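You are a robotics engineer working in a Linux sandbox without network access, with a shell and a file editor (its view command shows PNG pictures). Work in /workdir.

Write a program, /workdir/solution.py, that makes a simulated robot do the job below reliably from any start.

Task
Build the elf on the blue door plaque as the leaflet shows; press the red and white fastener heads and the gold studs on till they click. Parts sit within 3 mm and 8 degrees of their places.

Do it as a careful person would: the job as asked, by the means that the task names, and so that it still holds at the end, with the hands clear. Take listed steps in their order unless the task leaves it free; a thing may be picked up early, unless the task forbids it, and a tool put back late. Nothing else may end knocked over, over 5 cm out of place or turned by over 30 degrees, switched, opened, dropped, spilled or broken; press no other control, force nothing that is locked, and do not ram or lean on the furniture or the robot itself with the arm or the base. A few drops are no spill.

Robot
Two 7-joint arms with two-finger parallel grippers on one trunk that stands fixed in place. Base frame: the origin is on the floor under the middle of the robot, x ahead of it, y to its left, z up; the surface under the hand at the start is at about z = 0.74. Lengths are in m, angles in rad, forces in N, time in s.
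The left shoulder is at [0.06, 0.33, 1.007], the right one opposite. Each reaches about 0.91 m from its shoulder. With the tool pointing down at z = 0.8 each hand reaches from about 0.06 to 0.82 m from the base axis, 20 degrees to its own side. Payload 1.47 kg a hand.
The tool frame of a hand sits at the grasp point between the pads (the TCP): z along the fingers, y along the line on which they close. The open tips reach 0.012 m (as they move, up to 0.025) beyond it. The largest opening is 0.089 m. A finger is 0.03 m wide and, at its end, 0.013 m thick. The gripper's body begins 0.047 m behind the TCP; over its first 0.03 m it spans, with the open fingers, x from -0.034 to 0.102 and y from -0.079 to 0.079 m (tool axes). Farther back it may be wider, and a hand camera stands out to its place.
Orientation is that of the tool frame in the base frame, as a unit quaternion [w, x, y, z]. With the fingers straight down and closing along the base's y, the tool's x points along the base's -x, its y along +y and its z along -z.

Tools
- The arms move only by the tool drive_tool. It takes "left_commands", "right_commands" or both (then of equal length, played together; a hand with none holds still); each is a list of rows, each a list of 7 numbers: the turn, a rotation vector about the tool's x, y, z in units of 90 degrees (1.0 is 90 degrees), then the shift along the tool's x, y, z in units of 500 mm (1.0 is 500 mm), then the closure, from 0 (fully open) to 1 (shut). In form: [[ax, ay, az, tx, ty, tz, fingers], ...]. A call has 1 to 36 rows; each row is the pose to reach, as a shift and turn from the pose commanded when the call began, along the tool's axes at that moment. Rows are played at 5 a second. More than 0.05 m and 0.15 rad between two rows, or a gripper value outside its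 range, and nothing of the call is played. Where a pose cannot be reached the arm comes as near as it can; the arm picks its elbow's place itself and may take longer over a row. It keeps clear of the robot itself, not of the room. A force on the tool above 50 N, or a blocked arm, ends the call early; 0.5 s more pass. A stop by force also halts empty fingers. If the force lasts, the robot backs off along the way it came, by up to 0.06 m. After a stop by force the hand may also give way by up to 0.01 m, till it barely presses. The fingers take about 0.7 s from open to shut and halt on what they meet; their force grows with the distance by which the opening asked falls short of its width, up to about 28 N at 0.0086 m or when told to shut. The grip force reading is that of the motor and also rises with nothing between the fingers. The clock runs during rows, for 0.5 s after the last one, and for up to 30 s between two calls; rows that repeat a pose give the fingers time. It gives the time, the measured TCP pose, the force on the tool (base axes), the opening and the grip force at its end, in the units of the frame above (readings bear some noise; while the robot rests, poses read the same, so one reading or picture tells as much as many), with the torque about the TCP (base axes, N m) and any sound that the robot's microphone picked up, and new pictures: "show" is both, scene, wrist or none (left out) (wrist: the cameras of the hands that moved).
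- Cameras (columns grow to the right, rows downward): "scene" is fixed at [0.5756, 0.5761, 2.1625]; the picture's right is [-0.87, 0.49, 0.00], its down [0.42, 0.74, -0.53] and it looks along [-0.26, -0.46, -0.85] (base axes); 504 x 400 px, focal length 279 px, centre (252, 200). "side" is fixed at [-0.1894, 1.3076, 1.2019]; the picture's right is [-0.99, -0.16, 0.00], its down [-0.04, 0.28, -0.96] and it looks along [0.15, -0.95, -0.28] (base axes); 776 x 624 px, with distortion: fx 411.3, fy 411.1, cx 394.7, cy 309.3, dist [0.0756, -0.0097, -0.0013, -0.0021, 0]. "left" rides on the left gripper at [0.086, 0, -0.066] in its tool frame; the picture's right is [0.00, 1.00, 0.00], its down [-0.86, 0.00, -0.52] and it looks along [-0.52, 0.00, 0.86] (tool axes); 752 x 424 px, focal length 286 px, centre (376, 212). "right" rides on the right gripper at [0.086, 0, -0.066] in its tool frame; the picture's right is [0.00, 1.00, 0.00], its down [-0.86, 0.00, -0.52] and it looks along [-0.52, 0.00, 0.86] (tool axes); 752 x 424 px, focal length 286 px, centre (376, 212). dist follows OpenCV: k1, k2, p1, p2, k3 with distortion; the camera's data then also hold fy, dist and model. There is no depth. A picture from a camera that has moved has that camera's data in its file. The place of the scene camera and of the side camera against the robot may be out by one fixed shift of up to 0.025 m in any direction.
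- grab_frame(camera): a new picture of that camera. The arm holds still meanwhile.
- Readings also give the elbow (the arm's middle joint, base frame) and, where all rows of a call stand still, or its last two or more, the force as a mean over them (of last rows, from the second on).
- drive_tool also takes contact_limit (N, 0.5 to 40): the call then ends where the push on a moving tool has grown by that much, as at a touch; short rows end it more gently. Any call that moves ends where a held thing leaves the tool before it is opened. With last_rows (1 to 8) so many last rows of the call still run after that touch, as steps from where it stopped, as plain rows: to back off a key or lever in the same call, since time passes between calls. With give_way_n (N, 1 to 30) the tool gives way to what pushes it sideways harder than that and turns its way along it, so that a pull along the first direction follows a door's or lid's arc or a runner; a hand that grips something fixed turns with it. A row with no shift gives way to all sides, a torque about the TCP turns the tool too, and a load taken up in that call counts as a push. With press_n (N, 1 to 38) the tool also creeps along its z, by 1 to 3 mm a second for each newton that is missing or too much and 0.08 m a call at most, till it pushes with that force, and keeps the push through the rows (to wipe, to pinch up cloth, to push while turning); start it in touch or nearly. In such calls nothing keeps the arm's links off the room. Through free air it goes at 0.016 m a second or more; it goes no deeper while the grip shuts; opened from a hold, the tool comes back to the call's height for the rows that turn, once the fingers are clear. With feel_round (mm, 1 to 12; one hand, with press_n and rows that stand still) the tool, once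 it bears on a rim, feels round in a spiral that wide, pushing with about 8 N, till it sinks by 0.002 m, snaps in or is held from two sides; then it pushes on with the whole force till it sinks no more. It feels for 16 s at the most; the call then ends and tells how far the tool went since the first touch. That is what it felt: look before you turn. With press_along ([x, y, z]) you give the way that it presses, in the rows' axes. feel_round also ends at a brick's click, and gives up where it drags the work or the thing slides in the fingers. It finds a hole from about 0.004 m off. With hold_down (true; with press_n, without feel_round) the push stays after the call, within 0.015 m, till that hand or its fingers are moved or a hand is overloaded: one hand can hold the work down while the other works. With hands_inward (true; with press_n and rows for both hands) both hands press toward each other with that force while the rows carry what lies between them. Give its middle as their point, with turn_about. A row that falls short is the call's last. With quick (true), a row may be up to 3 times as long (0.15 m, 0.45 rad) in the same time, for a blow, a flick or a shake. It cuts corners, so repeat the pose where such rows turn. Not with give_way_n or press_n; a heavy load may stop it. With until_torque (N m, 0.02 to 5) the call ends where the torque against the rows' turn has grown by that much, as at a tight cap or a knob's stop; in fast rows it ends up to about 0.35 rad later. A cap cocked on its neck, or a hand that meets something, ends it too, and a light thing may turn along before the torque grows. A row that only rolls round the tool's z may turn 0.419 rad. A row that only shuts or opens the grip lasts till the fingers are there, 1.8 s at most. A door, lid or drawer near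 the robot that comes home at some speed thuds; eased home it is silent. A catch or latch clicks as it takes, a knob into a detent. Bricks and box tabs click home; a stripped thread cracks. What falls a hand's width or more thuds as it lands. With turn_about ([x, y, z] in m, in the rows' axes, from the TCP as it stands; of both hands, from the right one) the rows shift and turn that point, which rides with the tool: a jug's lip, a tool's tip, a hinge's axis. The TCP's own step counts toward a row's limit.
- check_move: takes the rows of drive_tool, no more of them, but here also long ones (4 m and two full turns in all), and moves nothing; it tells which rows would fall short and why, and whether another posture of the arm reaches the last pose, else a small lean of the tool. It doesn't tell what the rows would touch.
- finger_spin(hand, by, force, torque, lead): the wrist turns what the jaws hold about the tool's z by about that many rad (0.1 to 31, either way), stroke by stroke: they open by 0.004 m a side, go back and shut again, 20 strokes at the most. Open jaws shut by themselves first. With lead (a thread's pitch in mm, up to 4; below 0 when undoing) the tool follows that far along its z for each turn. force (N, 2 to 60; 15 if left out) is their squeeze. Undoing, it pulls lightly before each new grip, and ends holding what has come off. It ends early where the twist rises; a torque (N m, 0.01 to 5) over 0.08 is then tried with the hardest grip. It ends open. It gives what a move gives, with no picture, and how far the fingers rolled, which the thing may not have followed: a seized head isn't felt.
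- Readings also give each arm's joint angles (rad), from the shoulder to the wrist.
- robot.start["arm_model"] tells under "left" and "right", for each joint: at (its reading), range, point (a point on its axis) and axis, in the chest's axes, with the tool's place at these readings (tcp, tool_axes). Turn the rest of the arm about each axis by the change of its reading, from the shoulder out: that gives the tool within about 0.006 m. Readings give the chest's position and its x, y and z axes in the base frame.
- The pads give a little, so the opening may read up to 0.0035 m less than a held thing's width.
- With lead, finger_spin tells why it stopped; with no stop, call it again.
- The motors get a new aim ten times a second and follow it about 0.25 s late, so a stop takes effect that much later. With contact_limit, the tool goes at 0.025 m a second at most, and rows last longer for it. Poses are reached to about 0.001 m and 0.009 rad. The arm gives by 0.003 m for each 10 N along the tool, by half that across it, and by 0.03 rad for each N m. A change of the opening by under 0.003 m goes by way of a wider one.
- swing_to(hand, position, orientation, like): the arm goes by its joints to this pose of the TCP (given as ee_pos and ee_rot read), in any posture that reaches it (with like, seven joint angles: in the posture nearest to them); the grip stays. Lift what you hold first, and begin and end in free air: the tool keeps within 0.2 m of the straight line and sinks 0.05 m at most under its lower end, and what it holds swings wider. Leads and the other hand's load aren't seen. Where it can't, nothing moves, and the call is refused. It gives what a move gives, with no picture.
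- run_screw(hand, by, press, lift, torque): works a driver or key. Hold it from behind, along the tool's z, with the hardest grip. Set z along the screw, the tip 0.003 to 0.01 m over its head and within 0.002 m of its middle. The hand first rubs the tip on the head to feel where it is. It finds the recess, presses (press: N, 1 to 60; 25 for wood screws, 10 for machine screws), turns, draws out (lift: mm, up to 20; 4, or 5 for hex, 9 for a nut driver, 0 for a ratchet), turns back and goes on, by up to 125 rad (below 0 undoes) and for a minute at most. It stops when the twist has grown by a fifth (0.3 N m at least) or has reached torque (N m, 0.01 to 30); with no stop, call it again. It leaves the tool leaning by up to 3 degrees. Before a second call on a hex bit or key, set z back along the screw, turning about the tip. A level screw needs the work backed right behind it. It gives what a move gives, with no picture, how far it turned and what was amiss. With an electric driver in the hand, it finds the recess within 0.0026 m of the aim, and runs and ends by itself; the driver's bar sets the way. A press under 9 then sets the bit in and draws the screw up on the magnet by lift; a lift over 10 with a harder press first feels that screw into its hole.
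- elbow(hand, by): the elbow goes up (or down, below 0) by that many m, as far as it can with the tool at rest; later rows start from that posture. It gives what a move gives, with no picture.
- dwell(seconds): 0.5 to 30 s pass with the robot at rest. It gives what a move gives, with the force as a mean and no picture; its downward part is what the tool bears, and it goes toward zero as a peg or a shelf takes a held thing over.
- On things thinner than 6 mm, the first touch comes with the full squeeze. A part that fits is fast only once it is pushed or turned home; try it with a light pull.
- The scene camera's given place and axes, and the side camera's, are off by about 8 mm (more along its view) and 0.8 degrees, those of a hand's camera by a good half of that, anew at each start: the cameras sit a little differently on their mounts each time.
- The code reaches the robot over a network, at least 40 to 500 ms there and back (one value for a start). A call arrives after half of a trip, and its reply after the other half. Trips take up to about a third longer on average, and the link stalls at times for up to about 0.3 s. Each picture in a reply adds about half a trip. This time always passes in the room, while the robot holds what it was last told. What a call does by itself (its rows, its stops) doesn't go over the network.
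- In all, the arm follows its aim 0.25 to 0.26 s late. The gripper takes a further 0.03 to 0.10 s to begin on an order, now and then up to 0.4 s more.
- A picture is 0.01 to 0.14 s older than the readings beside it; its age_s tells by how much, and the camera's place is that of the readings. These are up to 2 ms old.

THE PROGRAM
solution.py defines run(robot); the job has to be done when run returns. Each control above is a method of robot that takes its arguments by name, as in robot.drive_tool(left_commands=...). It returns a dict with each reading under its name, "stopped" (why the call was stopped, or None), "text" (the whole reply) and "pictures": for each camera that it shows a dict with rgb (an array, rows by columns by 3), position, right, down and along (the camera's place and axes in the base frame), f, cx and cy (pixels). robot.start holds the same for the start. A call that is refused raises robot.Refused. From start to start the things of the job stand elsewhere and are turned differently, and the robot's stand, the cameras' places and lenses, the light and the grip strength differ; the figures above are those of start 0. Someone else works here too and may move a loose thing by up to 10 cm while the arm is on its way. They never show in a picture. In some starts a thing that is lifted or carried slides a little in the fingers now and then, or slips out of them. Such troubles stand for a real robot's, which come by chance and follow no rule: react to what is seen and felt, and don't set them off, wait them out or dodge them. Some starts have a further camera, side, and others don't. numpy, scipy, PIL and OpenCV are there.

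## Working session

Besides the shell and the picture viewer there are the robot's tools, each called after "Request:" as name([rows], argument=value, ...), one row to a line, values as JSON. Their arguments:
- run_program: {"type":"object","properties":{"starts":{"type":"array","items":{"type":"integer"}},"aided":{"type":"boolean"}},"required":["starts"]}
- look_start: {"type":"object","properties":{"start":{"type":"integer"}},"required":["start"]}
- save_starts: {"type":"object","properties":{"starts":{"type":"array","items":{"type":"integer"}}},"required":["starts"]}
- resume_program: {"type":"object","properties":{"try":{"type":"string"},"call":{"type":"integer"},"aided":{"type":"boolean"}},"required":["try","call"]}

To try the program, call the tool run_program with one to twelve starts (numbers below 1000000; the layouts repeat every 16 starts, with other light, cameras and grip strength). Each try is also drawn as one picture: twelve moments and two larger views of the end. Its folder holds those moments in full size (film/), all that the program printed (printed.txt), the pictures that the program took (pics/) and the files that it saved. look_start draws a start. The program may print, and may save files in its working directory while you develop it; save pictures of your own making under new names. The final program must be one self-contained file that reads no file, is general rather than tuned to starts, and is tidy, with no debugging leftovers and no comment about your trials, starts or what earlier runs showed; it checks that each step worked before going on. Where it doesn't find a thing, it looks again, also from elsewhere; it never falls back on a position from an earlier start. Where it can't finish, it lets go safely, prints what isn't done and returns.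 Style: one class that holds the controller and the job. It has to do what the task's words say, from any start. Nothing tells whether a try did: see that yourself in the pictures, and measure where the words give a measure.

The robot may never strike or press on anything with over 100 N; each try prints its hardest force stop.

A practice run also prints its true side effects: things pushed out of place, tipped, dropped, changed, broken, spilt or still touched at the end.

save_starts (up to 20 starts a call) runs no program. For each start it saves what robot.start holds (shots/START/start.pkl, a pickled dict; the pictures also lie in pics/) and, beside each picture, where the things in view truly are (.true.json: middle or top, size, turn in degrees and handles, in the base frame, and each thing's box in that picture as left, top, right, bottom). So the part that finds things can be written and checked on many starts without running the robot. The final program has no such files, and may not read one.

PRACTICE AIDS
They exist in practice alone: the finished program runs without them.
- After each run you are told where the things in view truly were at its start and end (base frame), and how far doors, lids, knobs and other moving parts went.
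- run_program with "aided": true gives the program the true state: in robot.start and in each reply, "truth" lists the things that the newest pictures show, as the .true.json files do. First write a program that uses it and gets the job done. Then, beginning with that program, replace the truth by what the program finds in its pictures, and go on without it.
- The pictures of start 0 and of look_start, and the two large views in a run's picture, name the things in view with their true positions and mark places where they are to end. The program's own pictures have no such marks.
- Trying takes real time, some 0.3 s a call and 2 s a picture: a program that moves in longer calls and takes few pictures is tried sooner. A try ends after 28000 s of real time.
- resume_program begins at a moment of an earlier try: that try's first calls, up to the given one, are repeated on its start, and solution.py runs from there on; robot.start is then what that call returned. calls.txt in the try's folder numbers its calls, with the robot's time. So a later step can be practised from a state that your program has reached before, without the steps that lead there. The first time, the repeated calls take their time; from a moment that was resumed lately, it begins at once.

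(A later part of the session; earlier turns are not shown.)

```bash
cd /workdir; cat src/00_head.py; cut -c1-200 src/05_data.py | head -120; cat src/10_geometry.py
```

```text
"""Build the elf on the door plaque, in the leaflet's order.

Lengths are in m and angles in rad unless a comment says otherwise. Poses are 4x4 matrices. The plaque's frame has its
origin in the middle of the plaque's face, y toward the elf's head and z up. A flat part's frame lies in its printed
face.
"""
from itertools import chain, cycle, permutations, product, takewhile
from types import SimpleNamespace as Record

import cv2
import numpy as np
from scipy.optimize import least_squares
from scipy.spatial import cKDTree
from scipy.spatial.transform import Rotation

MM = 0.001
DEG = np.pi / 180

# The robot.
SIDE = {"left": 1, "right": -1}
OTHER = {"left": "right", "right": "left"}
DOWN = np.diag([-1.0, 1.0, -1.0])
FULL_OPENING = 0.089
PAD_HALF = 0.015
FINGER_THICK = 0.013
FINGER_TIPS = np.array([0.0, 0.0, 0.02])
FINGER_GAP = 3.5 * MM
ARM_GIVE = 0.3 * MM  # for each newton along the tool
CAMERA_PLACE = np.array([0.086, 0.0, -0.066])
CAMERA_SLANT = 31 * DEG
CAMERA_DOUBT = 0.5 * MM
SHOULDER = np.array([0.06, 0.33, 1.007])
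REACH = 0.635
PARKING = np.array([0.46, 0.5, 0.98])
SWING_Z = 0.9
EASY_JOINTS = np.array([(-1.7, -2.0, -1.6, -3.05, -2.2, 0, -2.95), (1.7, 2.0, 1.6, 3.05, 2.2, 2.9, 2.95)])

# The kit.
TABLE_Z = 0.740
BOARD_Z = TABLE_Z + 6 * MM
FOAM_Z = TABLE_Z + 15 * MM
PLAQUE_Z = TABLE_Z + 14 * MM
PLAQUE_HALF = np.array([0.125, 0.165])
PLAQUE_BLUE = np.array([105, 122, 159])
PLAQUE_SEARCH = ((0.62, 0.03), (0.72, 0.03), (0.5, 0.03), (0.62, 0.18), (0.62, -0.15))
LEAFLET_HALF = 0.215
LEAFLET_LEAN = 30 * DEG
CLEAR_Z = PLAQUE_Z + 35 * MM
CALIBRATION_VIEWS = ((0.3, 0, 31), (0.25, -1.3, 10), (0.22, 0, 0), (0.25, 1.3, 10), (0.22, 0, 42))  # m, rad, degrees
SURVEY_SPOTS = ((0.12, 0.22), (0.12, 0.44), (-0.11, 0.44), (-0.11, 0.22))
TABLE_HALF = np.array([0.3, 0.56])
THICK = 5.5 * MM
HOLE_RADIUS = 2.75 * MM
PEG_RADIUS = 2.4 * MM
CAP_RADIUS = 7 * MM
CAP_HEIGHT = 11 * MM
CAP_SOCKET = 6.2 * MM

# Where a thing is tried on its pegs, one after the other: mm along the tool's x and y.
OFFSETS = ((0, 0), (0, 0), (1.4, 0), (-1.4, 0), (0, 1.2), (0, -1.2))

# Pegs on the plaque's +x side, in mm: x, y and the height of the tip.
PEGS = {"shoulder": (31.0, 26.4, 17.7), "elbow": (67.65, 13.3, 17.7), "wrist": (80.4, -7.35, 13.0),
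        "hip": (22.5, -49.15, 17.7), "knee": (32.6, -83.8, 17.7), "ankle": (38.2, -138.8, 17.7)}
EYE_PEGS = ((-14.25, 64.6, 19.0), (9.85, 64.6, 19.0))

# Spacers on the plaque, in mm: the radius of those round a peg, and the middle, half sizes and height of the head's.
SPACERS = {"wrist": 9.5, "ankle": 12.5}
HEAD_SPACER = ((-3.5, 97.5), (20.0, 40.0), 11.3)

# Holes of the flat parts, in mm.
HOLES = {"sleeve": ((-19.45, 0), (19.45, 0)), "thigh": ((-18.05, 0), (18.05, 0)),
         "hand": ((67.55, 13.45), (80.55, -7.6)), "boot": ((32.6, -83.75), (38.2, -138.85)),
         "tunic": ((-31, 26.4), (31, 26.4), (-22.5, -49.15), (22.5, -49.15)), "head": ((-14.25, 64.6), (9.85, 64.6))}

# Raised knobs, in mm: middle, half sizes and height.
KNOBS = {"tunic": ((0.0, -32.3), (9.0, 7.0), 10.5), "head": ((-1.4, 53.6), (6.0, 6.0), 12.5)}

PAINT = {"card": (225, 222, 220), "green": (112, 174, 100), "pine": (64, 120, 100), "red": (218, 68, 38),
         "skin": (230, 190, 160), "orange": (240, 155, 50), "tan": (185, 152, 92), "black": (42, 42, 44),
         "hole": (55, 52, 50)}

# The snow flakes printed on the plaque: x,y in the plaque's frame, in units of 0.01 mm.
FLAKES = """
    -9246,15085 7855,15044 6771,14483 -11632,11194 -9747,12319 -8232,9235 7547,10774 8038,9140 -11057,7178 -8240,8261
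    -7924,7136 5894,8290 7312,7358 7537,8308 8012,7424 10389,8836 10612,8256 11513,8789 -8516,6169 -7650,6067
    -6532,5518 4997,5933 6212,6299 -11857,4102 -10700,3885 -9807,3592 6946,4082 8337,4857 8370,3606 9613,3914
    11471,4983 -8392,2108 9088,1580 9670,2831 11396,2022 11970,2215 -9885,-7 -5349,-25 10262,-94 -11017,-2748
    -5800,-2541 7193,-3984 11362,-3578 -7075,-6317 10635,-6336 11077,-5437 4968,-7693 6310,-8093 10352,-7778
    -9017,-10041 -7543,-10192 -6310,-9683 -669,-9719 10401,-10486 -9861,-12191 -8293,-11167 -575,-12921 6434,-12337
    9109,-11754 -11453,-13657 -9877,-13016 -8661,-13009 -8210,-13782 -7619,-13342 1099,-13235
"""

# The print of each flat part as coloured polygons, painted in this order: x,y in units of 0.1 mm. "card" is the
# outline. Hand and boot are those for the plaque's +x side; the other two are their mirror images.
PRINTS = {
    "sleeve": """
        card: -303,15 -302,-21 -291,-52 -278,-71 -249,-95 -209,-109 -6,-140 232,-103 257,-90 283,-65 303,-15 302,21
            291,52 278,71 249,95 209,109 6,140 -232,103 -257,90 -283,65;
        green: -295,13 -295,-13 -287,-41 -271,-67 -245,-88 -209,-101 -6,-132 20,-131 228,-96 253,-83 276,-61 287,-41
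            295,-13 295,13 287,41 271,67 245,88 209,101 6,132 -20,131 -228,96 -253,83 -276,61 -287,41;
    """,
    "thigh": """
        card: -317,28 -319,-13 -308,-57 -286,-92 -248,-123 -185,-142 -14,-169 52,-165 190,-141 240,-127 274,-104
            296,-78 310,-52 319,-13 317,28 302,69 286,92 248,123 185,142 14,169 -52,165 -190,141 -240,127 -286,92
            -308,57;
        red: -309,26 -311,-11 -300,-55 -279,-88 -244,-116 -185,-134 -14,-161 52,-157 190,-133 236,-120 270,-97 292,-70
            303,-47 311,-11 309,26 295,65 279,88 244,116 185,134 14,161 -52,157 -190,133 -236,120 -256,108 -279,88
            -300,55;
    """,
    "hand": """
        card: 596,196 570,175 554,142 552,92 562,50 592,-2 656,-74 661,-112 678,-147 676,-187 687,-217 712,-239
            768,-252 779,-267 790,-300 784,-350 751,-462 754,-500 773,-510 786,-506 807,-488 825,-488 836,-498
            849,-531 859,-537 879,-532 904,-510 918,-511 943,-529 961,-527 976,-506 977,-450 986,-435 1009,-432
            1042,-452 1055,-449 1065,-438 1063,-402 1012,-266 1003,-207 1010,-188 1025,-172 1091,-130 1112,-111
            1119,-96 1115,-78 1105,-70 1087,-68 1052,-79 1008,-102 983,-99 971,-82 961,-51 943,-29 933,5 921,25 897,43
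            859,50 844,59 794,186 765,221 732,227 687,201;
        green: 750,219 729,218 689,193 662,190 609,192 600,189 581,176 563,144 560,94 565,68 578,34 604,-4 645,-50
            663,-65 671,-65 698,-48 728,-38 742,-12 762,4 778,10 816,5 831,18 838,30 839,40 830,71 786,184 764,212;
        skin: 1105,-79 1098,-76 1083,-77 1056,-86 1010,-110 938,-128 929,-133 860,-202 781,-230 778,-245 795,-286
            798,-324 759,-464 758,-484 764,-500 780,-500 792,-490 799,-478 817,-419 823,-407 832,-402 838,-417
            847,-504 857,-528 863,-530 875,-525 885,-506 888,-488 888,-420 890,-410 895,-408 901,-415 925,-501
            941,-520 952,-522 959,-519 966,-510 970,-493 969,-453 958,-379 958,-359 961,-355 968,-356 986,-375
            1010,-417 1027,-437 1042,-444 1055,-439 1059,-430 1055,-404 1004,-268 997,-238 995,-205 1001,-187
            1015,-170 1051,-143 1087,-123 1105,-107 1111,-95 1110,-85;
    """,
    "boot": """
        card: 234,-742 204,-765 182,-792 159,-833 152,-868 156,-906 187,-986 185,-999 159,-1043 160,-1081 185,-1116
            233,-1132 246,-1143 249,-1157 244,-1179 255,-1203 259,-1254 256,-1280 207,-1317 189,-1344 177,-1380
            175,-1419 183,-1445 185,-1483 200,-1526 223,-1552 256,-1567 294,-1567 347,-1558 366,-1561 432,-1611
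            474,-1624 513,-1619 568,-1589 597,-1587 649,-1595 698,-1578 727,-1554 748,-1511 749,-1469 736,-1441
            717,-1422 694,-1411 681,-1411 671,-1422 678,-1450 675,-1465 664,-1475 648,-1476 625,-1467 582,-1437
            550,-1428 541,-1406 559,-1384 562,-1367 547,-1323 515,-1279 472,-1261 460,-1244 453,-1112 462,-1097
            501,-1070 515,-1039 512,-1006 475,-957 484,-866 468,-821 433,-774 400,-749 368,-733 303,-722 261,-730;
        green: 193,-1410 197,-1427 193,-1441 197,-1489 209,-1521 229,-1544 249,-1555 265,-1558 294,-1557 347,-1548
            365,-1550 379,-1557 438,-1603 466,-1613 493,-1614 509,-1610 539,-1590 567,-1579 598,-1577 641,-1586
            670,-1580 692,-1570 718,-1549 733,-1523 740,-1500 737,-1465 727,-1446 711,-1430 693,-1421 684,-1421
            681,-1429 691,-1453 687,-1473 666,-1486 643,-1485 620,-1476 578,-1446 547,-1441 536,-1436 524,-1407
            515,-1395 517,-1387 532,-1379 532,-1375 482,-1369 452,-1355 429,-1357 412,-1371 403,-1410 385,-1436
            376,-1443 364,-1440 344,-1420 336,-1407 329,-1385 318,-1374 305,-1368 283,-1370 248,-1395 205,-1404;
        pine: 550,-1357 531,-1314 516,-1294 499,-1280 483,-1274 472,-1273 461,-1277 440,-1298 416,-1312 367,-1324
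            327,-1325 305,-1322 282,-1314 260,-1298 252,-1298 228,-1311 201,-1343 187,-1383 185,-1416 192,-1437
            259,-1422 283,-1408 293,-1398 299,-1397 305,-1403 312,-1425 325,-1443 363,-1477 377,-1482 392,-1473
            424,-1433 432,-1416 436,-1389 441,-1384 447,-1384 473,-1397 519,-1401 525,-1390 551,-1377;
        red: 448,-1236 440,-1230 399,-1249 356,-1259 308,-1260 274,-1253 269,-1260 280,-1271 309,-1277 370,-1276
            398,-1270 441,-1249;
        red: 444,-1152 441,-1145 436,-1143 398,-1160 342,-1175 306,-1177 258,-1169 254,-1177 265,-1187 287,-1193
            323,-1197 353,-1196 382,-1191 414,-1180 437,-1167;
        red: 364,-742 316,-732 286,-734 256,-742 231,-756 202,-782 171,-831 163,-862 164,-895 197,-981 199,-997
            173,-1034 167,-1063 176,-1092 191,-1108 204,-1115 225,-1121 267,-1123 385,-1106 473,-1081 492,-1065
            502,-1047 505,-1036 502,-1009 490,-990 473,-977 464,-964 474,-882 472,-859 465,-838 444,-803 424,-780
            399,-760;
    """,
    "tunic": """
        card: -477,409 -500,375 -498,362 -419,350 -405,325 -488,150 -470,137 -421,131 -330,146 -312,121 -359,24
            -425,-77 -430,-139 -417,-191 -437,-227 -506,-285 -588,-306 -630,-354 -637,-426 -599,-492 -540,-524
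            -495,-567 -410,-567 -340,-619 -296,-619 -226,-596 -181,-614 -127,-614 -82,-658 -33,-666 15,-649 88,-659
            152,-624 216,-615 259,-587 337,-596 369,-585 407,-554 484,-550 618,-447 639,-378 605,-304 542,-270
            475,-277 414,-211 413,-92 310,103 324,127 412,124 474,152 428,224 382,326 396,350 449,355 465,366 456,394
            423,426 402,435 -446,432;
        green: -502,-301 -494,-309 -467,-320 -415,-321 -379,-343 -334,-343 -293,-379 -279,-380 -246,-370 -198,-378
            -165,-400 -140,-445 -92,-446 -57,-468 -43,-469 -9,-444 8,-437 24,-437 54,-447 80,-463 126,-440 170,-442
            178,-434 189,-406 220,-380 243,-372 300,-378 325,-348 361,-330 394,-331 415,-311 460,-296 466,-285
            399,-207 404,-179 400,-167 410,-134 399,-76 315,67 304,69 291,52 287,90 -286,90 -290,-23 -310,56 -318,64
            -329,63 -362,4 -405,-54 -420,-90 -422,-137 -417,-163 -410,-177 -395,-187 -391,-196 -409,-200 -440,-242
            -465,-266 -495,-286;
        pine: -492,372 -491,366 -482,361 -436,358 -383,363 -375,356 -412,290 -440,217 -480,161 -480,152 -470,145
            -398,140 -349,151 -319,167 -306,166 -300,156 -302,126 -325,67 -309,56 -292,-27 -283,-44 -273,-46 -254,-41
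            -173,-2 -139,24 -115,52 -109,53 -103,46 -93,2 -76,-30 -33,-91 -11,-116 -1,-120 8,-117 26,-96 77,-15 89,10
            100,53 109,53 139,22 161,7 258,-36 274,-39 284,-27 295,59 312,73 293,127 294,149 304,153 338,136 379,129
            438,138 459,147 467,157 427,208 381,310 356,349 357,358 364,363 424,360 457,368 457,378 443,397 407,426
            -441,425 -457,417;
        tan: -202,370 -204,360 -197,337 -161,304 -160,291 -167,267 -163,240 -148,231 -103,221 -86,183 -62,166 -47,166
            -6,183 46,165 64,168 82,208 93,220 107,226 133,227 147,235 153,259 141,300 150,312 178,331 183,344 179,362
            162,371 -41,396 -181,379;
        black: 404,-177 398,-173 348,-210 312,-222 205,-219 116,-267 107,-262 -99,-262 -108,-250 -203,-223 -358,-209
            -365,-214 -352,-224 -276,-259 -116,-316 -106,-329 116,-329 241,-286 329,-247 378,-215 396,-208 402,-198;
    """,
    "head": """
        card: -607,1521 -635,1507 -660,1474 -669,1396 -714,1355 -728,1321 -727,1282 -691,1227 -642,1205 -616,1153
            -589,1129 -601,1076 -594,1025 -569,996 -531,978 -522,947 -473,886 -492,829 -517,821 -605,892 -636,896
            -650,867 -628,817 -588,768 -501,693 -443,560 -407,530 -350,514 -324,469 -214,361 -114,306 -94,270 -72,254
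            56,251 81,274 100,316 240,383 345,490 416,636 473,702 479,827 538,941 560,1020 557,1053 521,1064 465,991
            432,996 421,1029 432,1091 469,1169 464,1214 430,1261 384,1286 358,1336 297,1394 271,1522 235,1560 194,1584
            94,1597 -3,1573 -196,1573 -260,1544 -363,1448 -422,1478 -495,1475 -556,1515;
        skin: 553,1038 544,1055 521,1055 458,967 434,954 415,960 397,997 325,989 269,1031 225,1024 169,1048 116,1006
            46,997 22,981 -35,1038 -68,1009 -114,991 -191,1001 -243,951 -304,951 -360,897 -445,879 -476,796 -529,817
            -614,888 -636,887 -642,869 -594,785 -494,697 -426,554 -385,530 -349,538 -323,507 -316,472 -225,381
            -166,338 -100,311 -88,276 -69,261 32,253 74,278 89,321 165,349 252,402 338,494 378,582 385,645 422,653
            465,704 473,837 530,943;
        orange: 29,755 37,743 46,741 104,765 126,766 150,759 151,766 129,790 103,800 68,797 42,782 31,768;
        orange: -205,766 -203,759 -161,764 -106,743 -92,744 -83,756 -86,772 -99,785 -118,796 -147,802 -169,798
            -186,788;
        orange: -28,1052 -39,1052 -75,1019 -119,1002 -159,1003 -195,1016 -212,992 -242,965 -267,957 -307,965 -339,927
            -367,907 -409,892 -448,892 -456,885 -473,834 -480,792 -474,729 -462,680 -456,668 -450,667 -443,701
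            -434,701 -417,646 -368,535 -336,503 -319,501 -300,561 -300,587 -312,628 -327,658 -359,703 -375,735
            -377,779 -371,802 -356,826 -344,831 -340,826 -337,782 -318,759 -309,793 -298,814 -279,835 -252,853
            -196,869 -99,876 -31,902 7,941 18,965 23,994 12,1020;
        orange: 33,1009 31,999 42,966 66,927 100,898 136,883 157,882 141,904 135,922 139,947 156,969 178,978 201,977
            222,969 244,949 264,910 265,881 252,845 222,800 252,801 296,824 306,822 297,755 298,715 305,687 334,627
            373,592 382,594 406,673 411,761 405,812 413,815 434,790 440,789 446,800 449,830 448,880 437,941 406,1008
            395,1011 366,999 334,999 306,1011 273,1044 225,1036 190,1049 172,1063 164,1062 138,1034 111,1017 84,1008;


# ---------------------------------------------------------------- geometry

def pose(turn=None, shift=(0, 0, 0)):
    matrix = np.eye(4)
    matrix[:3, :3] = np.eye(3) if turn is None else turn
    matrix[:3, 3] = shift
    return matrix


def flat_pose(x, y, z, yaw):
    return pose(Rotation.from_euler("z", yaw).as_matrix(), (x, y, z))


def nudge(six):
    """The pose for a shift followed by a rotation vector."""
    return pose(Rotation.from_rotvec(six[3:6]).as_matrix(), six[:3])


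def as_six(matrix):
    return np.r_[matrix[:3, 3], Rotation.from_matrix(matrix[:3, :3]).as_rotvec()]


def inv(matrix):
    return pose(matrix[:3, :3].T, -matrix[:3, :3].T @ matrix[:3, 3])


def moved(matrix, shift):
    return pose(matrix[:3, :3], matrix[:3, 3] + shift)
< truncated lines 233-407 >
...ht.astype(np.uint8))
    spots = []
    for label in range(1, count):
        x, y, w, h, area = boxes[label]
        if not 2 <= area <= 190 or min(x, y) < 4 or x + w > grey.shape[1] - 4 or y + h > grey.shape[0] - 4:
            continue
        window = np.s_[y - 3:y + h + 3, x - 3:x + w + 3]
        spot = cv2.dilate((labels[window] == label).astype(np.uint8), np.ones((3, 3), np.uint8)) > 0
        ring = view.rgb[window][~spot]
        if np.mean(ring[:, 2] > 1.12 * ring[:, 0]) < 0.95 or ring[:, 0].std() > 11:
            continue
        weight = np.clip(grey[window] - np.median(grey[window][~spot]), 0, None) * spot
        rows, columns = np.mgrid[window]
        spots.append(np.array([(weight * columns).sum(), (weight * rows).sum()]) / weight.sum())
    return np.reshape(spots, (-1, 2))


def plaque_from_flakes(view, guess=None):
    """The plaque's pose as this one picture shows it, with the matched flakes and their pixels; or None."""
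    pixels = find_flakes(view)
    if len(pixels) < 9:
        return None
    level = PLAQUE_Z if guess is None else guess[2, 3]
    seen = on_level(view, pixels, level)[:, :2] @ (1, 1j)
    model = FLAKE_PLACES @ (1, 1j)
    if guess is None:
        yaws, scales = np.arange(0, 360, 2) * DEG, np.arange(0.88, 1.13, 0.02)
        origin, span, size = np.median(seen), 0.2, 2.5 * MM
    else:
        yaws, scales = yaw_of(guess) + np.array((-1.5, 0, 1.5)) * DEG, (1.0,)
        origin, span, size = guess[:2, 3] @ (1, 1j), 6 * MM, 1.2 * MM
    bins = int(2 * span / size) + 2
    best = (0,)
    for factor in (scale * np.exp(1j * yaw) for yaw in yaws for scale in scales):
        offsets = (seen[:, None] - factor * model - origin).ravel()
        offsets = offsets[np.maximum(abs(offsets.real), abs(offsets.imag)) < span]
        index = ((offsets.real + span) // size * bins + (offsets.imag + span) // size).astype(int)
        votes = np.bincount(index, minlength=bins * bins).reshape(bins, bins)
        votes = votes[1:, 1:] + votes[:-1, 1:] + votes[1:, :-1] + votes[:-1, :-1]
        if votes.max() > best[0]:
            cell = (np.array(np.unravel_index(votes.argmax(), votes.shape)) + 1) * size - span
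            best = (votes.max(), factor * model + origin + cell @ (1, 1j))
    if best[0] < 8:
        return None
    expected = project(view, np.c_[best[1].real, best[1].imag, np.full(len(model), level)])
    intrinsic = np.array([[view.f, 0, view.centre[0]], [0, view.f, view.centre[1]], [0, 0, 1]])
    points = np.c_[FLAKE_PLACES, np.zeros(len(model))]
    per_mm = view.f * MM / (view.camera[2, 3] - level)
    for reach in (max(3.5 * per_mm, 4), max(2.5 * per_mm, 3), 2.0, 1.0, 0.7):
        distance, nearest = cKDTree(expected).query(pixels)
        good = distance < reach
        if good.sum() < 9:
            return None
        _, turn, shift = cv2.solvePnP(points[nearest[good]], pixels[good], intrinsic, None, flags=cv2.SOLVEPNP_SQPNP)
        turn, shift = cv2.solvePnPRefineLM(points[nearest[good]], pixels[good], intrinsic, None, turn, shift)
        expected = cv2.projectPoints(points, turn, shift, intrinsic, None)[0][:, 0]
    found = view.camera @ nudge(np.r_[shift[:, 0], turn[:, 0]])
    if slope_of(found) > 6 * DEG or abs(found[2, 3] - level) > 0.03 or good.sum() < (18 if guess is None else 9):
        return None
    return Record(pose=found, points=FLAKE_PLACES[nearest[good]], pixels=pixels[good])


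def lying_flat(plaque):
    """The nearest pose in which the plaque lies on the table."""
    return flat_pose(*plaque[:2, 3], PLAQUE_Z, yaw_of(plaque))


def refine_plaque(view, guess):
    """The plaque's level pose, corrected a little by the flakes in one close picture if enough of them show."""
    seen = plaque_from_flakes(view, guess)
    if not seen:
        return guess

    def residuals(values):
        error = project(view, apply(guess @ flat_pose(*values), seen.points)) - seen.pixels
        return np.r_[error.ravel(), values / (3 * MM, 3 * MM, MM, DEG)]

    return guess @ flat_pose(*least_squares(residuals, np.zeros(4), x_scale=MM, loss="soft_l1", f_scale=0.5).x)


# ---------------------------------------------------------------- flat parts

def edge_points(polygon, step):
    """Evenly spaced points round a polygon, and the outward normal at each."""
    behind, points, ahead = (along_outline(polygon, step, shift * MM) for shift in (-0.7, 0, 0.7))
    way = np.sign(cv2.contourArea(polygon.astype(np.float32), oriented=True))
    return points, way * unit(ahead - behind) @ np.array([[0, -1], [1, 0]])


def make_drawing(kind, mirrored):
    """A part's outline, holes and colour edges, in a frame whose origin is the middle of its holes."""
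    flip = np.array([-1 if mirrored else 1, 1])
    origin = np.mean(HOLES[kind], 0) * flip * MM
    holes = np.array(HOLES[kind]) * flip * MM - origin
    layers = [(entry.split(":")[0].strip(), number_pairs(entry.split(":")[1]) * flip * 0.1 * MM - origin)
              for entry in PRINTS[kind].split(";")[:-1]]
    layers += [("hole", circle(hole, HOLE_RADIUS)) for hole in holes]
    outline = layers[0][1]
    low, high = outline.min(0), outline.max(0)
    grid = ground_grid((low + high) / 2, (high - low) / 2 + 6 * MM, 0.125 * MM)
    names = ["outside"] + list(PAINT)
    labels = np.zeros(grid.shape, np.uint8)
    for name, polygon in layers:
        fill(labels, cells(grid, polygon), names.index(name))
    colours = np.float32([(0, 0, 0)] + list(PAINT.values()))
    depth = cv2.distanceTransform((labels > 0).astype(np.uint8), cv2.DIST_L2, 5) * grid.step
    inside = grid.xy[::8, ::8][labels[::8, ::8] > 0]
    knob, top = None, at_height(inside, 0)
    if kind in KNOBS:
        middle, half, height = (np.array(value) * MM for value in KNOBS[kind])
        knob = Record(middle=middle - origin, half=half, height=float(height))
        knob.outline = circle(knob.middle, half[0]) if kind == "head" else box(knob.middle, half)
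        top = np.vstack([top, face(knob.outline, knob.height)])

    def look_up(image, points):
        return image[cell_index(grid, points)]

    edges = []
    for name, polygon in layers[1:]:
        points, normals = edge_points(polygon, (0.7 if name == "hole" else 1.2) * MM)
        inner, outer = look_up(labels, points - 0.4 * MM * normals), look_up(labels, points + 0.4 * MM * normals)
        keep = (inner == names.index(name)) & (outer < inner) & (look_up(labels, points - 1.5 * MM * normals) == inner)
        rim = look_up(depth, points) < 1.8 * MM
        keep &= np.where(rim, name != "skin", look_up(labels, points + 1.5 * MM * normals) == outer)
        if knob:
            keep &= (abs(points - knob.middle) > knob.half + 4 * MM).any(1)
        change = colours[np.maximum(outer, 1)] - colours[inner]
        # The white rim is too thin to be told from what lies beyond it by brightness, so only colour counts there.
        axis = np.where(rim[:, None], np.sign(change[:, :1] - change[:, 1:2]) * np.array([1, -1, 0]), change)
        edges.append(np.c_[points, normals, axis / ((axis * change).sum(1, keepdims=True) + 1e-9), rim][keep])
    edges, labels = np.vstack(edges), labels[::4, ::4]
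    grid = Record(corner=grid.corner, step=4 * grid.step, shape=labels.shape)
    return Record(kind=kind, name=kind + (" (mirrored)" if mirrored else ""), origin=origin, holes=holes, knob=knob,
                  flat=True, face_down=False, top=top, bottom=at_height(outline, -THICK), grips=None, outline=outline,
                  middle=inside.mean(0), points=edges[:, :2], normals=edges[:, 2:4], axes=edges[:, 4:7],
                  rim=edges[:, 7], grid=grid, rgb=colours[labels], inside=labels > 0, area=len(inside) * MM ** 2,
                  reach=np.linalg.norm(outline - inside.mean(0), axis=1).max(), symmetric=kind in ("sleeve", "thigh"),
                  stamps={})


def make_back(drawing):
    """The same part lying face down: plain card, brighter than its holes and than the shadow round it."""
    outline, holes, middle = (points * (-1, 1) for points in (drawing.outline, drawing.holes, drawing.middle))
    rim = edge_points(outline, 1.2 * MM)
    bores = [edge_points(circle(hole, HOLE_RADIUS), 0.7 * MM) for hole in holes]
    points = np.vstack([rim[0] + 0.5 * MM * rim[1]] + [points for points, _ in bores])
    return Record(kind=drawing.kind, name=f"face-down {drawing.name}", front=drawing, holes=holes, knob=None, flat=True,
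                  face_down=True, top=face(outline, 0), bottom=at_height(outline, -THICK), grips=None, outline=outline,
                  middle=middle, points=points, normals=np.vstack([rim[1]] + [-normals for _, normals in bores]),
                  axes=np.tile((0, 0, -1 / 45), (len(points), 1)), rim=np.zeros(len(points)),
                  symmetric=drawing.symmetric)


def appearance(rgb):
    """Channels for matching a part's print against a picture."""
    return np.float32(np.dstack([1.3 * np.tanh(tint(rgb) * np.float32([4, 2.5])), 0.45 * np.log(rgb.mean(-1) + 40)]))


def stamp(drawing, yaw, step):
    """Weights and appearance of a part turned by yaw, on a grid centred on the part's middle."""
    key = (round(yaw / DEG), step)
    if key not in drawing.stamps:
        if step not in drawing.stamps:
            share = cv2.GaussianBlur(drawing.inside.astype(np.float32), (0, 0), 0.45 * step / drawing.grid.step)
            paint = cv2.GaussianBlur(drawing.rgb, (0, 0), 0.45 * step / drawing.grid.step)
            drawing.stamps[step] = np.dstack([appearance(paint / np.maximum(share, 0.01)[..., None]), share])
        xy = ground_grid((0, 0), drawing.reach, step).xy @ flat_pose(0, 0, 0, yaw)[:2, :2] + drawing.middle
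        values = sample(drawing.stamps[step], cells(drawing.grid, xy))
        weight = np.clip(2 * values[..., 3] - 1, 0, 1)
        drawing.stamps[key] = (weight / weight.sum(), values[..., :3])
    return drawing.stamps[key]


def match_print(view, drawing, middle, reach, z, without):
    """The best level pose of a part whose middle is within reach of a point, with its misfit."""
    step = 4 * MM if drawing.knob else 2 * MM
    yaws = np.arange(0, 180 if drawing.symmetric else 360, 10) * DEG
    half = len(stamp(drawing, 0, step)[0]) // 2
    places = ground_grid(middle, reach, step)
    grid = ground_grid(middle, (np.array(places.shape[::-1]) // 2 + half - 0.5) * step, step)
    rgb, seen = from_above(view, grid, z)
    seen = seen.astype(np.uint8)
    for thing in without:
        fill(seen, cells(grid, on_level(view, project(view, apply(thing.pose, thing.shape.outline)), z)), 0)
    looks = appearance(rgb)
    misfits = []
    for yaw in yaws:
        weight, paint = stamp(drawing, round(wrap(yaw) / (2 * DEG)) * 2 * DEG, step)
        image = np.dstack([looks, (looks ** 2).sum(-1), seen]) * seen[..., None]
        kernel = np.dstack([-2 * paint, np.ones_like(weight), (paint ** 2).sum(-1) - 0.2]) * weight[..., None]
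        misfits.append(0.2 + sum(cv2.matchTemplate(np.float32(image[..., part]), np.float32(kernel[..., part]),
                                                   cv2.TM_CCORR) for part in (np.s_[:3], np.s_[3:])))
    turn, row, column = np.unravel_index(np.argmin(misfits), np.shape(misfits))
    found = flat_pose(*places.xy[row, column], z, yaws[turn]) @ pose(None, (*-drawing.middle, 0))
    return Record(shape=drawing, pose=found, misfit=np.min(misfits))


def edge_offsets(view, drawing, part, reach):
    """Look along each edge's normal for the expected change of colour."""
    spots = project(view, apply(part, drawing.points))
    tangents = project(view, apply(part, drawing.points + drawing.normals[:, ::-1] * (-MM, MM))) - spots
    outward = project(view, apply(part, drawing.points + drawing.normals * MM)) - spots
    normals = unit(tangents[:, ::-1] * (-1, 1))
    normals *= np.sign((normals * outward).sum(1))[:, None]
    steps = np.arange(-reach - 1.5, reach + 1.6, 0.5)
    line = spots[:, None] + normals[:, None] * steps[:, None]
    profile = (sample(view.rgb, line) * drawing.axes[:, None]).sum(-1)
    slope = profile[:, 4:] - profile[:, :-4]
    steps = steps[2:-2]
    peak = np.argmax(slope[:, 1:-1] * (1 - 0.4 * (steps[1:-1] / reach) ** 2), 1) + 1
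    before, top, after = (slope[np.arange(len(peak)), peak + k] for k in (-1, 0, 1))
    offset = steps[peak] + 0.5 * np.clip((after - before) / (2 * np.maximum(2 * top - before - after, 1e-6)), -1, 1)
    visible = sample(view.free, spots) > 0.9
    found = visible & (top > 0.2) & (top >= before - 0.02) & (top >= after - 0.02)
    return Record(targets=spots + normals * offset[:, None], normals=normals, offset=offset, visible=visible,
                  found=found)


def fit_print(views, drawing, guess, spread=(0.02, 0.02, 0.008, 0.2, 0.2, 0.5)):
    """Refine a part's pose on the colour edges. spread is how far the guess may be out, in the part's frame."""
    centre = pose(None, (*drawing.middle, 0))
    # Further unknowns: by how many pixels the rim swells, and how far each earlier camera is off against the last.
    trust = 1 / np.r_[spread, 0.15, np.full(3 * len(views) - 3, CAMERA_DOUBT)]
    state = np.zeros(len(trust))

    def at(values):
        part = guess @ centre @ nudge(values) @ inv(centre)
        return [moved(part, shift) for shift in values[7:].reshape(-1, 3)] + [part]

    def residuals(values, seen):
        return np.concatenate([(((project(view, apply(part, drawing.points)) - edge.targets) * edge.normals).sum(1)
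                                + values[6] * drawing.rim)[edge.found]
                               for view, part, edge in zip(views, at(values), seen)])

    for reach in (6, 6, 4, 3, 2, 1.5, 1.5):
        seen = [edge_offsets(view, drawing, part, reach) for view, part in zip(views, at(state))]
        error = residuals(state, seen)
        if len(error) < 25:
            return Record(shape=drawing, pose=guess, score=0.0, visible=0.0)
        slopes = np.stack([(residuals(state + 1e-5 * axis, seen) - error) / 1e-5 for axis in np.eye(len(state))], 1)
        change = np.zeros(len(state))
        for _ in range(4):
            # Neighbouring edge points err alike, so each counts for less than its own scatter would suggest.
            weight = 1 / (1 + ((error + slopes @ change) / (0.22 * reach)) ** 2) ** 2 / (0.45 * reach) ** 2
            normal = slopes.T @ (slopes * weight[:, None]) + np.diag(trust ** 2)
            change = -np.linalg.solve(normal, slopes.T @ (error * weight) + trust ** 2 * state)
        state += change
    seen = [edge_offsets(view, drawing, part, 2) for view, part in zip(views, at(state))]
    visible = sum(edge.visible.sum() for edge in seen)
    per_mm = views[-1].f * MM / np.linalg.norm(guess[:3, 3] - views[-1].camera[:3, 3])
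    hits = sum((edge.found & (abs(edge.offset) < np.clip(0.7 * per_mm, 0.9, 1.25))).sum() for edge in seen)
    return Record(shape=drawing, pose=at(state)[-1], score=hits / max(visible, 1),
                  visible=visible / len(views) / len(drawing.points))
```

```bash
cd /workdir; cat src/17_table.py
```

```text
# ---------------------------------------------------------------- what lies on the table

DRAWINGS = [make_drawing(kind, mirrored) for kind, mirrored in (
    ("head", False), ("tunic", False), ("boot", False), ("boot", True), ("hand", False), ("hand", True),
    ("thigh", False), ("sleeve", False))]
BACKS = [make_back(drawing) for drawing in DRAWINGS]


def face_up(shape):
    return shape.front if shape.face_down else shape


def place_of(thing):
    return apply(thing.pose, thing.shape.middle)


def distance(first, second):
    return np.linalg.norm((place_of(first) - place_of(second))[:2])


def same_spot(place, thing):
    return np.linalg.norm(place - place_of(thing)) < 0.012


def count_of(shape, things):
    return sum(face_up(thing.shape) is face_up(shape) for thing in things)


def lacking(seats, things):
    """Those of the seats for which there is none among these things."""
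    return [seat for number, seat in enumerate(seats)
            if count_of(seat.shape, seats[:number]) >= count_of(seat.shape, things)]


def on_plaque(plaque, point):
    return (abs(apply(inv(plaque), point)[:2]) < PLAQUE_HALF).all()


def underside(shape, at):
    return apply(at, shape.bottom)[:, 2].min()


def covers(thing, point, margin=0.0):
    """Whether a point lies over or under a thing, seen from above."""
    outline = apply(thing.pose, thing.shape.outline)[:, :2] / MM
    return cv2.pointPolygonTest(np.float32(outline), tuple(map(float, point[:2] / MM)), True) > -margin / MM


def sees(view, point, steepness=0.5):
    return (sample(view.free, project(view, point)) > 0.9) & (unit(point - view.camera[:3, 3])[..., 2] < -steepness)


def fit_in_space(views, first, fit):
    """Carry a fit from one picture over to all that see the part; its depth is sought along the line of sight."""
    others = [view for view in views if view is not first and sees(view, place_of(fit))]
    views = [first] + sorted(others, key=lambda view: np.linalg.norm(place_of(fit) - view.camera[:3, 3]))[:2]
    sight = place_of(fit) - first.camera[:3, 3]
    slid = [moved(fit.pose, sight * (z - place_of(fit)[2]) / sight[2]) for z in TABLE_Z + np.arange(4, 32, 3) * MM]
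    hits = [sum(edge_offsets(view, fit.shape, part, 2).found.sum() for view in views) for part in slid]
    joint = fit_print(views, fit.shape, slid[np.argmax(hits)] if others else fit.pose)
    return joint if joint.score > 0.7 * fit.score else fit


def confirm(views, thing, relief=None):
    """A known thing as these pictures show it, or None if it isn't there."""
    views = [view for view in views if sees(view, place_of(thing))]
    if not views:
        return None
    if thing.shape.flat:
        fit = fit_print(views, thing.shape, thing.pose)
        return fit if fit.score > 0.6 and fit.visible > 0.4 else None
    fit = locate_cap(views, thing, relief)
    colours = [cap_colour(cap_tones(view, place_of(fit))) for view in views]
    return fit if fit.score > 0.28 and thing.shape.kind in colours else None


def refit(views, shape, guess, shift, lift, tip, turn):
    """Refine a pose of which it is known how far it may be out: sideways, in height, in slope and in its turn."""
    if shape.flat:
        return fit_print(views, shape, guess, (shift, shift, lift, tip, tip, turn))
    spread = np.sqrt((guess[:3, :3].T ** 2) @ np.square((shift, shift, lift)))
    return fit_cap(views, shape, guess, (*spread, tip, tip))


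def last_check(view, thing, at):
    """A thing's pose with one more picture taken into account; None if that shows it to have moved."""
    now = refit([view], thing.shape, at, 4 * MM, 0.3 * MM, 0.01, 0.1)
    if now.score < (0.5 if thing.shape.flat else 0.25) or np.linalg.norm((now.pose - at)[:3, 3]) > 3 * MM:
        return None
    lift, tip = (2 * MM, 0.04) if thing.shape.flat else (0.05 * MM, 0.002)
    return refit(thing.views + [view], thing.shape, at, 3 * MM, lift, tip, 0.1).pose


def finger_middle(view):
    """How far beside the tool's axis the fingers have closed: the line about which their picture is symmetric."""
    step = 0.1 * MM
    across, back = np.meshgrid(np.arange(-260, 261) * step, np.arange(1, 22) * MM)
    points = np.dstack([np.full_like(back, PAD_HALF), across, tip_depth(view.opening) - back])
    shade = np.log(sample(view.rgb, project(view, apply(view.tool, points))).max(-1) + 20)
    edges = np.tanh(8 * (shade[:, 6:] - shade[:, :-6]))
    mirrored = [-(np.roll(edges, -shift, 1) * np.roll(edges, -shift, 1)[:, ::-1]).sum() for shift in range(-20, 21)]
    return (np.argmax(mirrored) - 20) * step


def measure_load(view, load):
    """The pose of the thing in the hand, which may have slid along the pads; one picture can't tell its height."""
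    view = Record(**vars(view))
    expected, across = view.tool @ load.pose, view.tool[:3, 1]
    if load.shape.flat:
        # The hand may throw a deep shadow on the part.
        spots = load.shape.top[::5]
        shown = sample(view.rgb, project(view, apply(expected, spots)))
        paint = load.shape.rgb[cell_index(load.shape.grid, spots)]
        view.rgb = view.rgb * np.float32(np.clip(0.8 * np.median(paint.sum(1) / (shown.sum(1) + 1)), 1, 3))
    else:
        expected = moved(expected, (finger_middle(view) - load.pose[1, 3]) * across)
        # Only a cap's front and back stand out between the pads.
        left, right = (project(view, expected[:3, 3] + side * 5.6 * MM * across)[0] for side in (-1, 1))
        view.free = np.zeros_like(view.free)
        view.free[:, int(left):int(right) + 2] = 1
    fits = []
    for slide in np.array((0, -2, 2, -4, 4, -6, 6, -8, 8)) * MM:
        guess = moved(expected, slide * unit(view.tool[:3, 0] * (1, 1, 0)))
        fits.append(refit([view], load.shape, guess, 4 * MM, 0.1 * MM, 0.06, 0.2) if load.shape.flat
                    else fit_cap([view], load.shape, guess, np.array((1.5, 0.05, 0.05, 5, 10)) * MM))
        fits[-1].score -= abs(slide) / 0.08
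    best = best_of(fits)
    return best.pose if best.score > (0.45 if load.shape.flat else 0.3) else expected


def sits(views, drawing, seat):
    """Whether a flat part lies on its seat, level and all the way down."""
    fit = refit(views, drawing, seat, 4 * MM, 4 * MM, 0.1, 0.1)
    errors = apply(fit.pose, drawing.holes) - apply(seat, drawing.holes)
    # No part can lie lower than its seat, so a depth counts for less than a height.
    errors[:, 2] = np.maximum(errors[:, 2], -0.4 * errors[:, 2])
    return fit.score > 0.55 and np.linalg.norm(errors, axis=1).max() < 2.5 * MM and slope_of(fit.pose) < 5 * DEG


def paint_spots(view):
    """Where the picture shows patches of the parts' red or green: place and area of each."""
    colour = tint(view.rgb)[..., 0]
    spots = []
    for mask in (colour > 0.2, colour < -0.07):
        mask = cv2.morphologyEx(np.uint8(mask & (view.free > 0)), cv2.MORPH_OPEN, disc(1))
        _, _, boxes, middles = cv2.connectedComponentsWithStats(mask)
        places = on_level(view, middles[1:], PLAQUE_Z)
        depths = apply(inv(view.camera), places)[:, 2]
        areas = boxes[1:, 4] * (depths / view.f) ** 2 * depths / (view.camera[2, 3] - PLAQUE_Z)
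        spots += [(place, area) for place, area in zip(places, areas) if 260 * MM ** 2 < area < 0.012]
    return spots


def hole_spots(view):
    """Where the picture shows dark dots on plain card, taken to lie at the plaque's height."""
    shade = cv2.GaussianBlur(view.rgb[..., 2], (0, 0), 1.3)
    dark = (shade == cv2.erode(shade, disc(4))) & (shade < 0.75 * cv2.morphologyEx(shade, cv2.MORPH_CLOSE, disc(7)))
    spots = []
    for place in on_level(view, np.argwhere(dark & (view.free > 0))[:, ::-1], PLAQUE_Z):
        ring = cap_tones(view, place, ((5.2, 12),))
        if sees(view, place) and abs(tint(ring)).max() < 0.055 and ring[:, 2].min() > max(0.75 * ring[:, 2].max(), 60):
            spots.append(place)
    return spots


def find_prints(views, wanted, middle, half, known):
    """Fits of the parts that lie face up, found by their paint."""
    spots = [(np.linalg.norm(place - view.camera[:3, 3]), place, area, view) for view in views
             for place, area in paint_spots(view) if (abs(place - middle)[:2] < half).all() and sees(view, place)]
    fits = []
    for _, place, area, view in sorted(spots, key=lambda spot: spot[0]):
        sure = [fit for fit in fits if fit.score > 0.85]
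        if any(covers(thing, place, 4 * MM) for thing in known + sure):
            continue
        left = [drawing for drawing in DRAWINGS
                if count_of(drawing, wanted) > count_of(drawing, sure) and area < 1.3 * drawing.area]
        matches = [match_print(view, drawing, place, drawing.reach * 0.75, PLAQUE_Z, known + sure) for drawing in left]
        tries = [fit_print([view], match.shape, match.pose) for match in matches if match.misfit < 0.17]
        tries = [fit for fit in tries if fit.score > 0.55 and fit.visible > 0.6]
        if tries:
            best = best_of(tries)
            fits.append(Record(shape=best.shape, pose=fit_in_space(views, view, best).pose, score=best.score))
    return fits


def find_strays(views, missing, middle, half, known):
    """Fits of parts that have gone missing; they may lie on others, so their print is sought all over the stretch."""
    fits = []
    for drawing, view in product(DRAWINGS, views):
        if count_of(drawing, missing):
            twins = [thing for thing in known if thing.shape.kind == drawing.kind]
            matches = [match_print(view, drawing, middle, half, PLAQUE_Z + z * MM, twins) for z in (0, 12, 24)]
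            fit = best_of(refit([view], drawing, match.pose, 0.02, 0.01, 0.3, 0.5) for match in matches)
            if fit.score > 0.55 and fit.visible > 0.6 and all(distance(fit, twin) > 8 * MM for twin in twins):
                fits.append(Record(shape=drawing, pose=fit_in_space(views, view, fit).pose, score=fit.score))
    return fits


def find_backs(views, wanted, middle, half):
    """Fits of the parts that lie face down, found by pairs of their holes."""
    backs, fits = [back for back in BACKS if count_of(back, wanted)], []
    for view in views if backs else ():
        eye = view.camera[:3, 3]
        spots = [place for place in hole_spots(view) if (abs(place - middle)[:2] < half + 0.03).all()]
        for (first, second), back in product(permutations(spots, 2), backs):
            span, seen = back.holes[1] - back.holes[0], (second - first)[:2]
            between = eye + ((first + second) / 2 - eye) * np.linalg.norm(span) / np.linalg.norm(seen)
            if -0.035 < between[2] - PLAQUE_Z < 0.035:
                guess = flat_pose(*between, np.arctan2(*seen[::-1]) - np.arctan2(*span[::-1]))
                fit = fit_print([view], back, guess @ pose(None, (*-back.holes[:2].mean(0), 0)))
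                if fit.score > 0.6 and fit.visible > 0.6:
                    fits.append(Record(shape=back, pose=fit_in_space(views, view, fit).pose, score=fit.score))
    return fits


def surest(fits, wanted):
    """The best of these fits that lie apart, no more of each shape than are wanted."""
    found = []
    for fit in sorted(fits, key=lambda fit: -fit.score):
        spare = count_of(fit.shape, wanted) > count_of(fit.shape, found)
        if spare and fit.score > 0.6 and not any(covers(other, place_of(fit)) for other in found):
            found.append(fit)
    return found


def find_parts(views, wanted, middle, half, known):
    """Flat parts in a stretch of the table, other than the known ones; wanted lists the seats that need one."""
    return surest(find_prints(views, wanted, middle, half, known) + find_backs(views, wanted, middle, half), wanted)


def find_caps(views, middle, half, parts, seated, plaque, leaflet):
    """Loose caps in a stretch of the table, the surest first; they are taken to stand upright."""
    def on_any(things, spot):
        pixel = project(spot.view, spot.place)
        return any(covers(thing, on_level(spot.view, pixel, place_of(thing)[2] + height), margin)
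                   for thing in things for height, margin in ((0, 2 * MM), (8 * MM, -8 * MM)))

    fittings, spots = cKDTree(apply(plaque, FITTINGS)), []
    for spot in chain(*(spot_caps(view, middle, half, BOARD_Z + 3 * MM) for view in views)):
        sight = np.array([on_level(spot.view, project(spot.view, spot.place), PLAQUE_Z + z * MM) for z in (5, 11, 17)])
        if on_plaque(plaque, sight[0]):
            spot.place = sight[0]
        # Prints and pegs can look round too, so a cap among them has to show more clearly.
        if on_any(seated, spot) or fittings.query(sight)[0].min() < 6 * MM:
            spot.place, spot.score = sight[1], spot.score - 0.27
        known = on_any(parts + [thing for thing in seated if not thing.shape.flat], spot)
        if spot.score > 0.5 and not known and leaflet_height(leaflet, spot.place) == TABLE_Z:
            spots.append(spot)
    groups = []
    for spot in sorted(spots, key=lambda spot: -spot.score):
        near = [group for group in groups if np.linalg.norm(group[0].place - spot.place) < 11 * MM]
        if near:
            near[0].append(spot)
        else:
            groups.append([spot])
    return [Record(shape=CAPS[group[0].colour], pose=pose(None, np.mean([spot.place for spot in group], 0)),
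                   score=group[0].score) for group in groups]


def mosaic(views, grid, z):
    """The median of the pictures on a level grid; NaN where none looks down on it."""
    layers = []
    for view in views:
        rgb, seen = from_above(view, grid, z)
        seen &= np.linalg.norm(grid.xy - view.camera[:2, 3], axis=-1) < 1.3 * (view.camera[2, 3] - z)
        layers.append(np.where(seen[..., None], rgb, np.nan))
    layers = np.sort(layers, 0)
    count = (~np.isnan(layers)).sum(0, keepdims=True)
    return np.take_along_axis(layers, count // 2, 0)[0]


def find_boards(views, plaque):
    """The corners of the wooden boards beside the plaque."""
    boards = []
    for side in (-1, 1):
        grid = ground_grid(plaque[:3, 3] + (0, side * 0.31, 0), (0.24, 0.2), 1.5 * MM)
        yellow = np.nan_to_num(tint(mosaic(views, grid, BOARD_Z))[..., 1])
        wood = np.median(yellow[yellow > 0.05]) if (yellow > 0.05).any() else 1.0
        mask = cv2.morphologyEx(np.uint8(abs(yellow - wood) < 0.42 * wood), cv2.MORPH_OPEN, disc(3))
        points = grid.xy[mask > 0]
        # Each side lies where the count of wooden cells falls off most sharply.
        best = (0,)
        for yaw in np.arange(-20, 20, 0.25) * DEG:
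            axes = flat_pose(0, 0, 0, yaw)[:2, :2]
            sharpness, limits = 0, []
            for along in ((points - grid.xy.mean((0, 1))) @ axes).T:
                counts = np.histogram(along, 400, (-0.3, 0.3))[0]
                rise = np.convolve(counts, (1, 1, 1, -1, -1, -1), "same")
                first = rise[:180].argmax()
                last = first + 150 + rise[first + 150:first + 240].argmin()
                sharpness += rise[first] - rise[last]
                limits.append(np.array([first, last]) * 1.5 * MM - 0.3)
            if sharpness > best[0]:
                best = (sharpness, np.array([(limits[0][i], limits[1][j]) for i, j in ((0, 0), (0, 1), (1, 1), (1, 0))])
                        @ axes.T + grid.xy.mean((0, 1)))
        boards += [trim_board(views, corners, wood) for corners in best[1:]]
    return boards


def trim_board(views, corners, wood):
    """Move each side of a board to where the pictures that look down steeply show the wood to end."""
    steps, corners = np.arange(-10, 10.1, 0.25) * MM, corners.copy()
    for first, second in ((0, 1), (1, 2), (2, 3), (3, 0)):
        out = unit(corners[first] - corners[first - 1])
        spots, offsets = np.linspace(corners[first], corners[second], 30)[1:-1], []
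        for view in views:
            level = TABLE_Z if (view.camera[:2, 3] - spots[0]) @ out > 0 else BOARD_Z
            pixels = project(view, at_height(spots[:, None] + steps[:, None] * out, level))
            yellow = tint(sample(view.rgb, pixels))[..., 1] / wood
            clean = (abs(yellow[:, :12].mean(1) - 1) < 0.4) & (yellow[:, -12:].mean(1) < 0.4)
            clean &= sees(view, at_height(spots, level), 0.7)
            offsets += list(steps[4:-4][(yellow[:, :-8] - yellow[:, 8:]).argmax(1)][clean])
        if len(offsets) > 5:
            corners[[first, second]] += np.median(offsets) * out
    return corners


def find_leaflet(views, plaque):
    """The middle of the leaflet's foot, the first long straight edge behind the plaque; its x points backward."""
    grid = ground_grid(plaque[:3, 3] + (0.26, 0, 0), (0.13, 0.45), 1.5 * MM)
    shade = cv2.GaussianBlur(np.log(mosaic(views, grid, TABLE_Z).mean(-1) + 30), (0, 0), 0.8, sigmaY=3)
    slope = np.clip(np.nan_to_num(abs(np.gradient(shade, axis=1))), 0, 0.03)
    feet = [flat_pose(plaque[0, 3] + ahead, plaque[1, 3], TABLE_Z, yaw)
            for ahead in np.arange(0.2, 0.33, 1.5 * MM) for yaw in np.arange(-10, 10.1, 0.5) * DEG]
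    line = np.c_[np.zeros(60), np.linspace(-0.145, 0.145, 60)]
    strength = np.percentile(sample(slope, cells(grid, [apply(foot, line) for foot in feet])), 25, axis=1)
    first = np.argmax(strength >= 0.6 * strength.max())
    foot = feet[first + strength[first:first + 160].argmax()]
    across = np.arange(-0.44, 0.44, 5 * MM)
    edge = np.max([sample(slope, cells(grid, apply(foot, np.c_[np.full(len(across), ahead * MM), across])))
                   for ahead in (-1.5, 0, 1.5)], 0)
    covered = np.convolve(edge, np.ones(int(2 * LEAFLET_HALF / (5 * MM))), "same")
    return foot @ pose(None, (0, across[covered.argmax()], 0))


def leaflet_height(leaflet, points):
    """How high the leaflet stands at these places, with a margin round it."""
    behind, across = np.moveaxis(apply(inv(leaflet), points)[..., :2], -1, 0)
    under = (behind > -4 * MM) & (abs(across) < LEAFLET_HALF + 0.015)
    return TABLE_Z + under * np.clip(0.02 + behind / np.tan(LEAFLET_LEAN), 0, 0.35)


def find_foam(views, grid, things):
    """Which cells of a grid show the boards' dark foam pads, and which cells show at all."""
    shown, dark = np.zeros(grid.shape, bool), np.ones(grid.shape, bool)
    for view in views:
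        rgb, seen = from_above(view, grid, FOAM_Z)
        hidden = np.zeros(grid.shape, np.uint8)
        for thing in things:
            if sees(view, place_of(thing), 0.3):
                outline = on_level(view, project(view, apply(thing.pose, thing.shape.outline)), FOAM_Z)
                fill(hidden, cells(grid, outline), 1)
        seen &= np.linalg.norm(grid.xy - view.camera[:2, 3], axis=-1) < view.camera[2, 3] - FOAM_Z
        seen &= cv2.dilate(hidden, disc(2)) == 0
        shown |= seen
        dark &= ~seen | ((rgb.max(-1) < 110) & (abs(tint(rgb)).max(-1) < 0.07))
    return cv2.morphologyEx(np.uint8(dark & shown), cv2.MORPH_OPEN, disc(3)) > 0, shown
```

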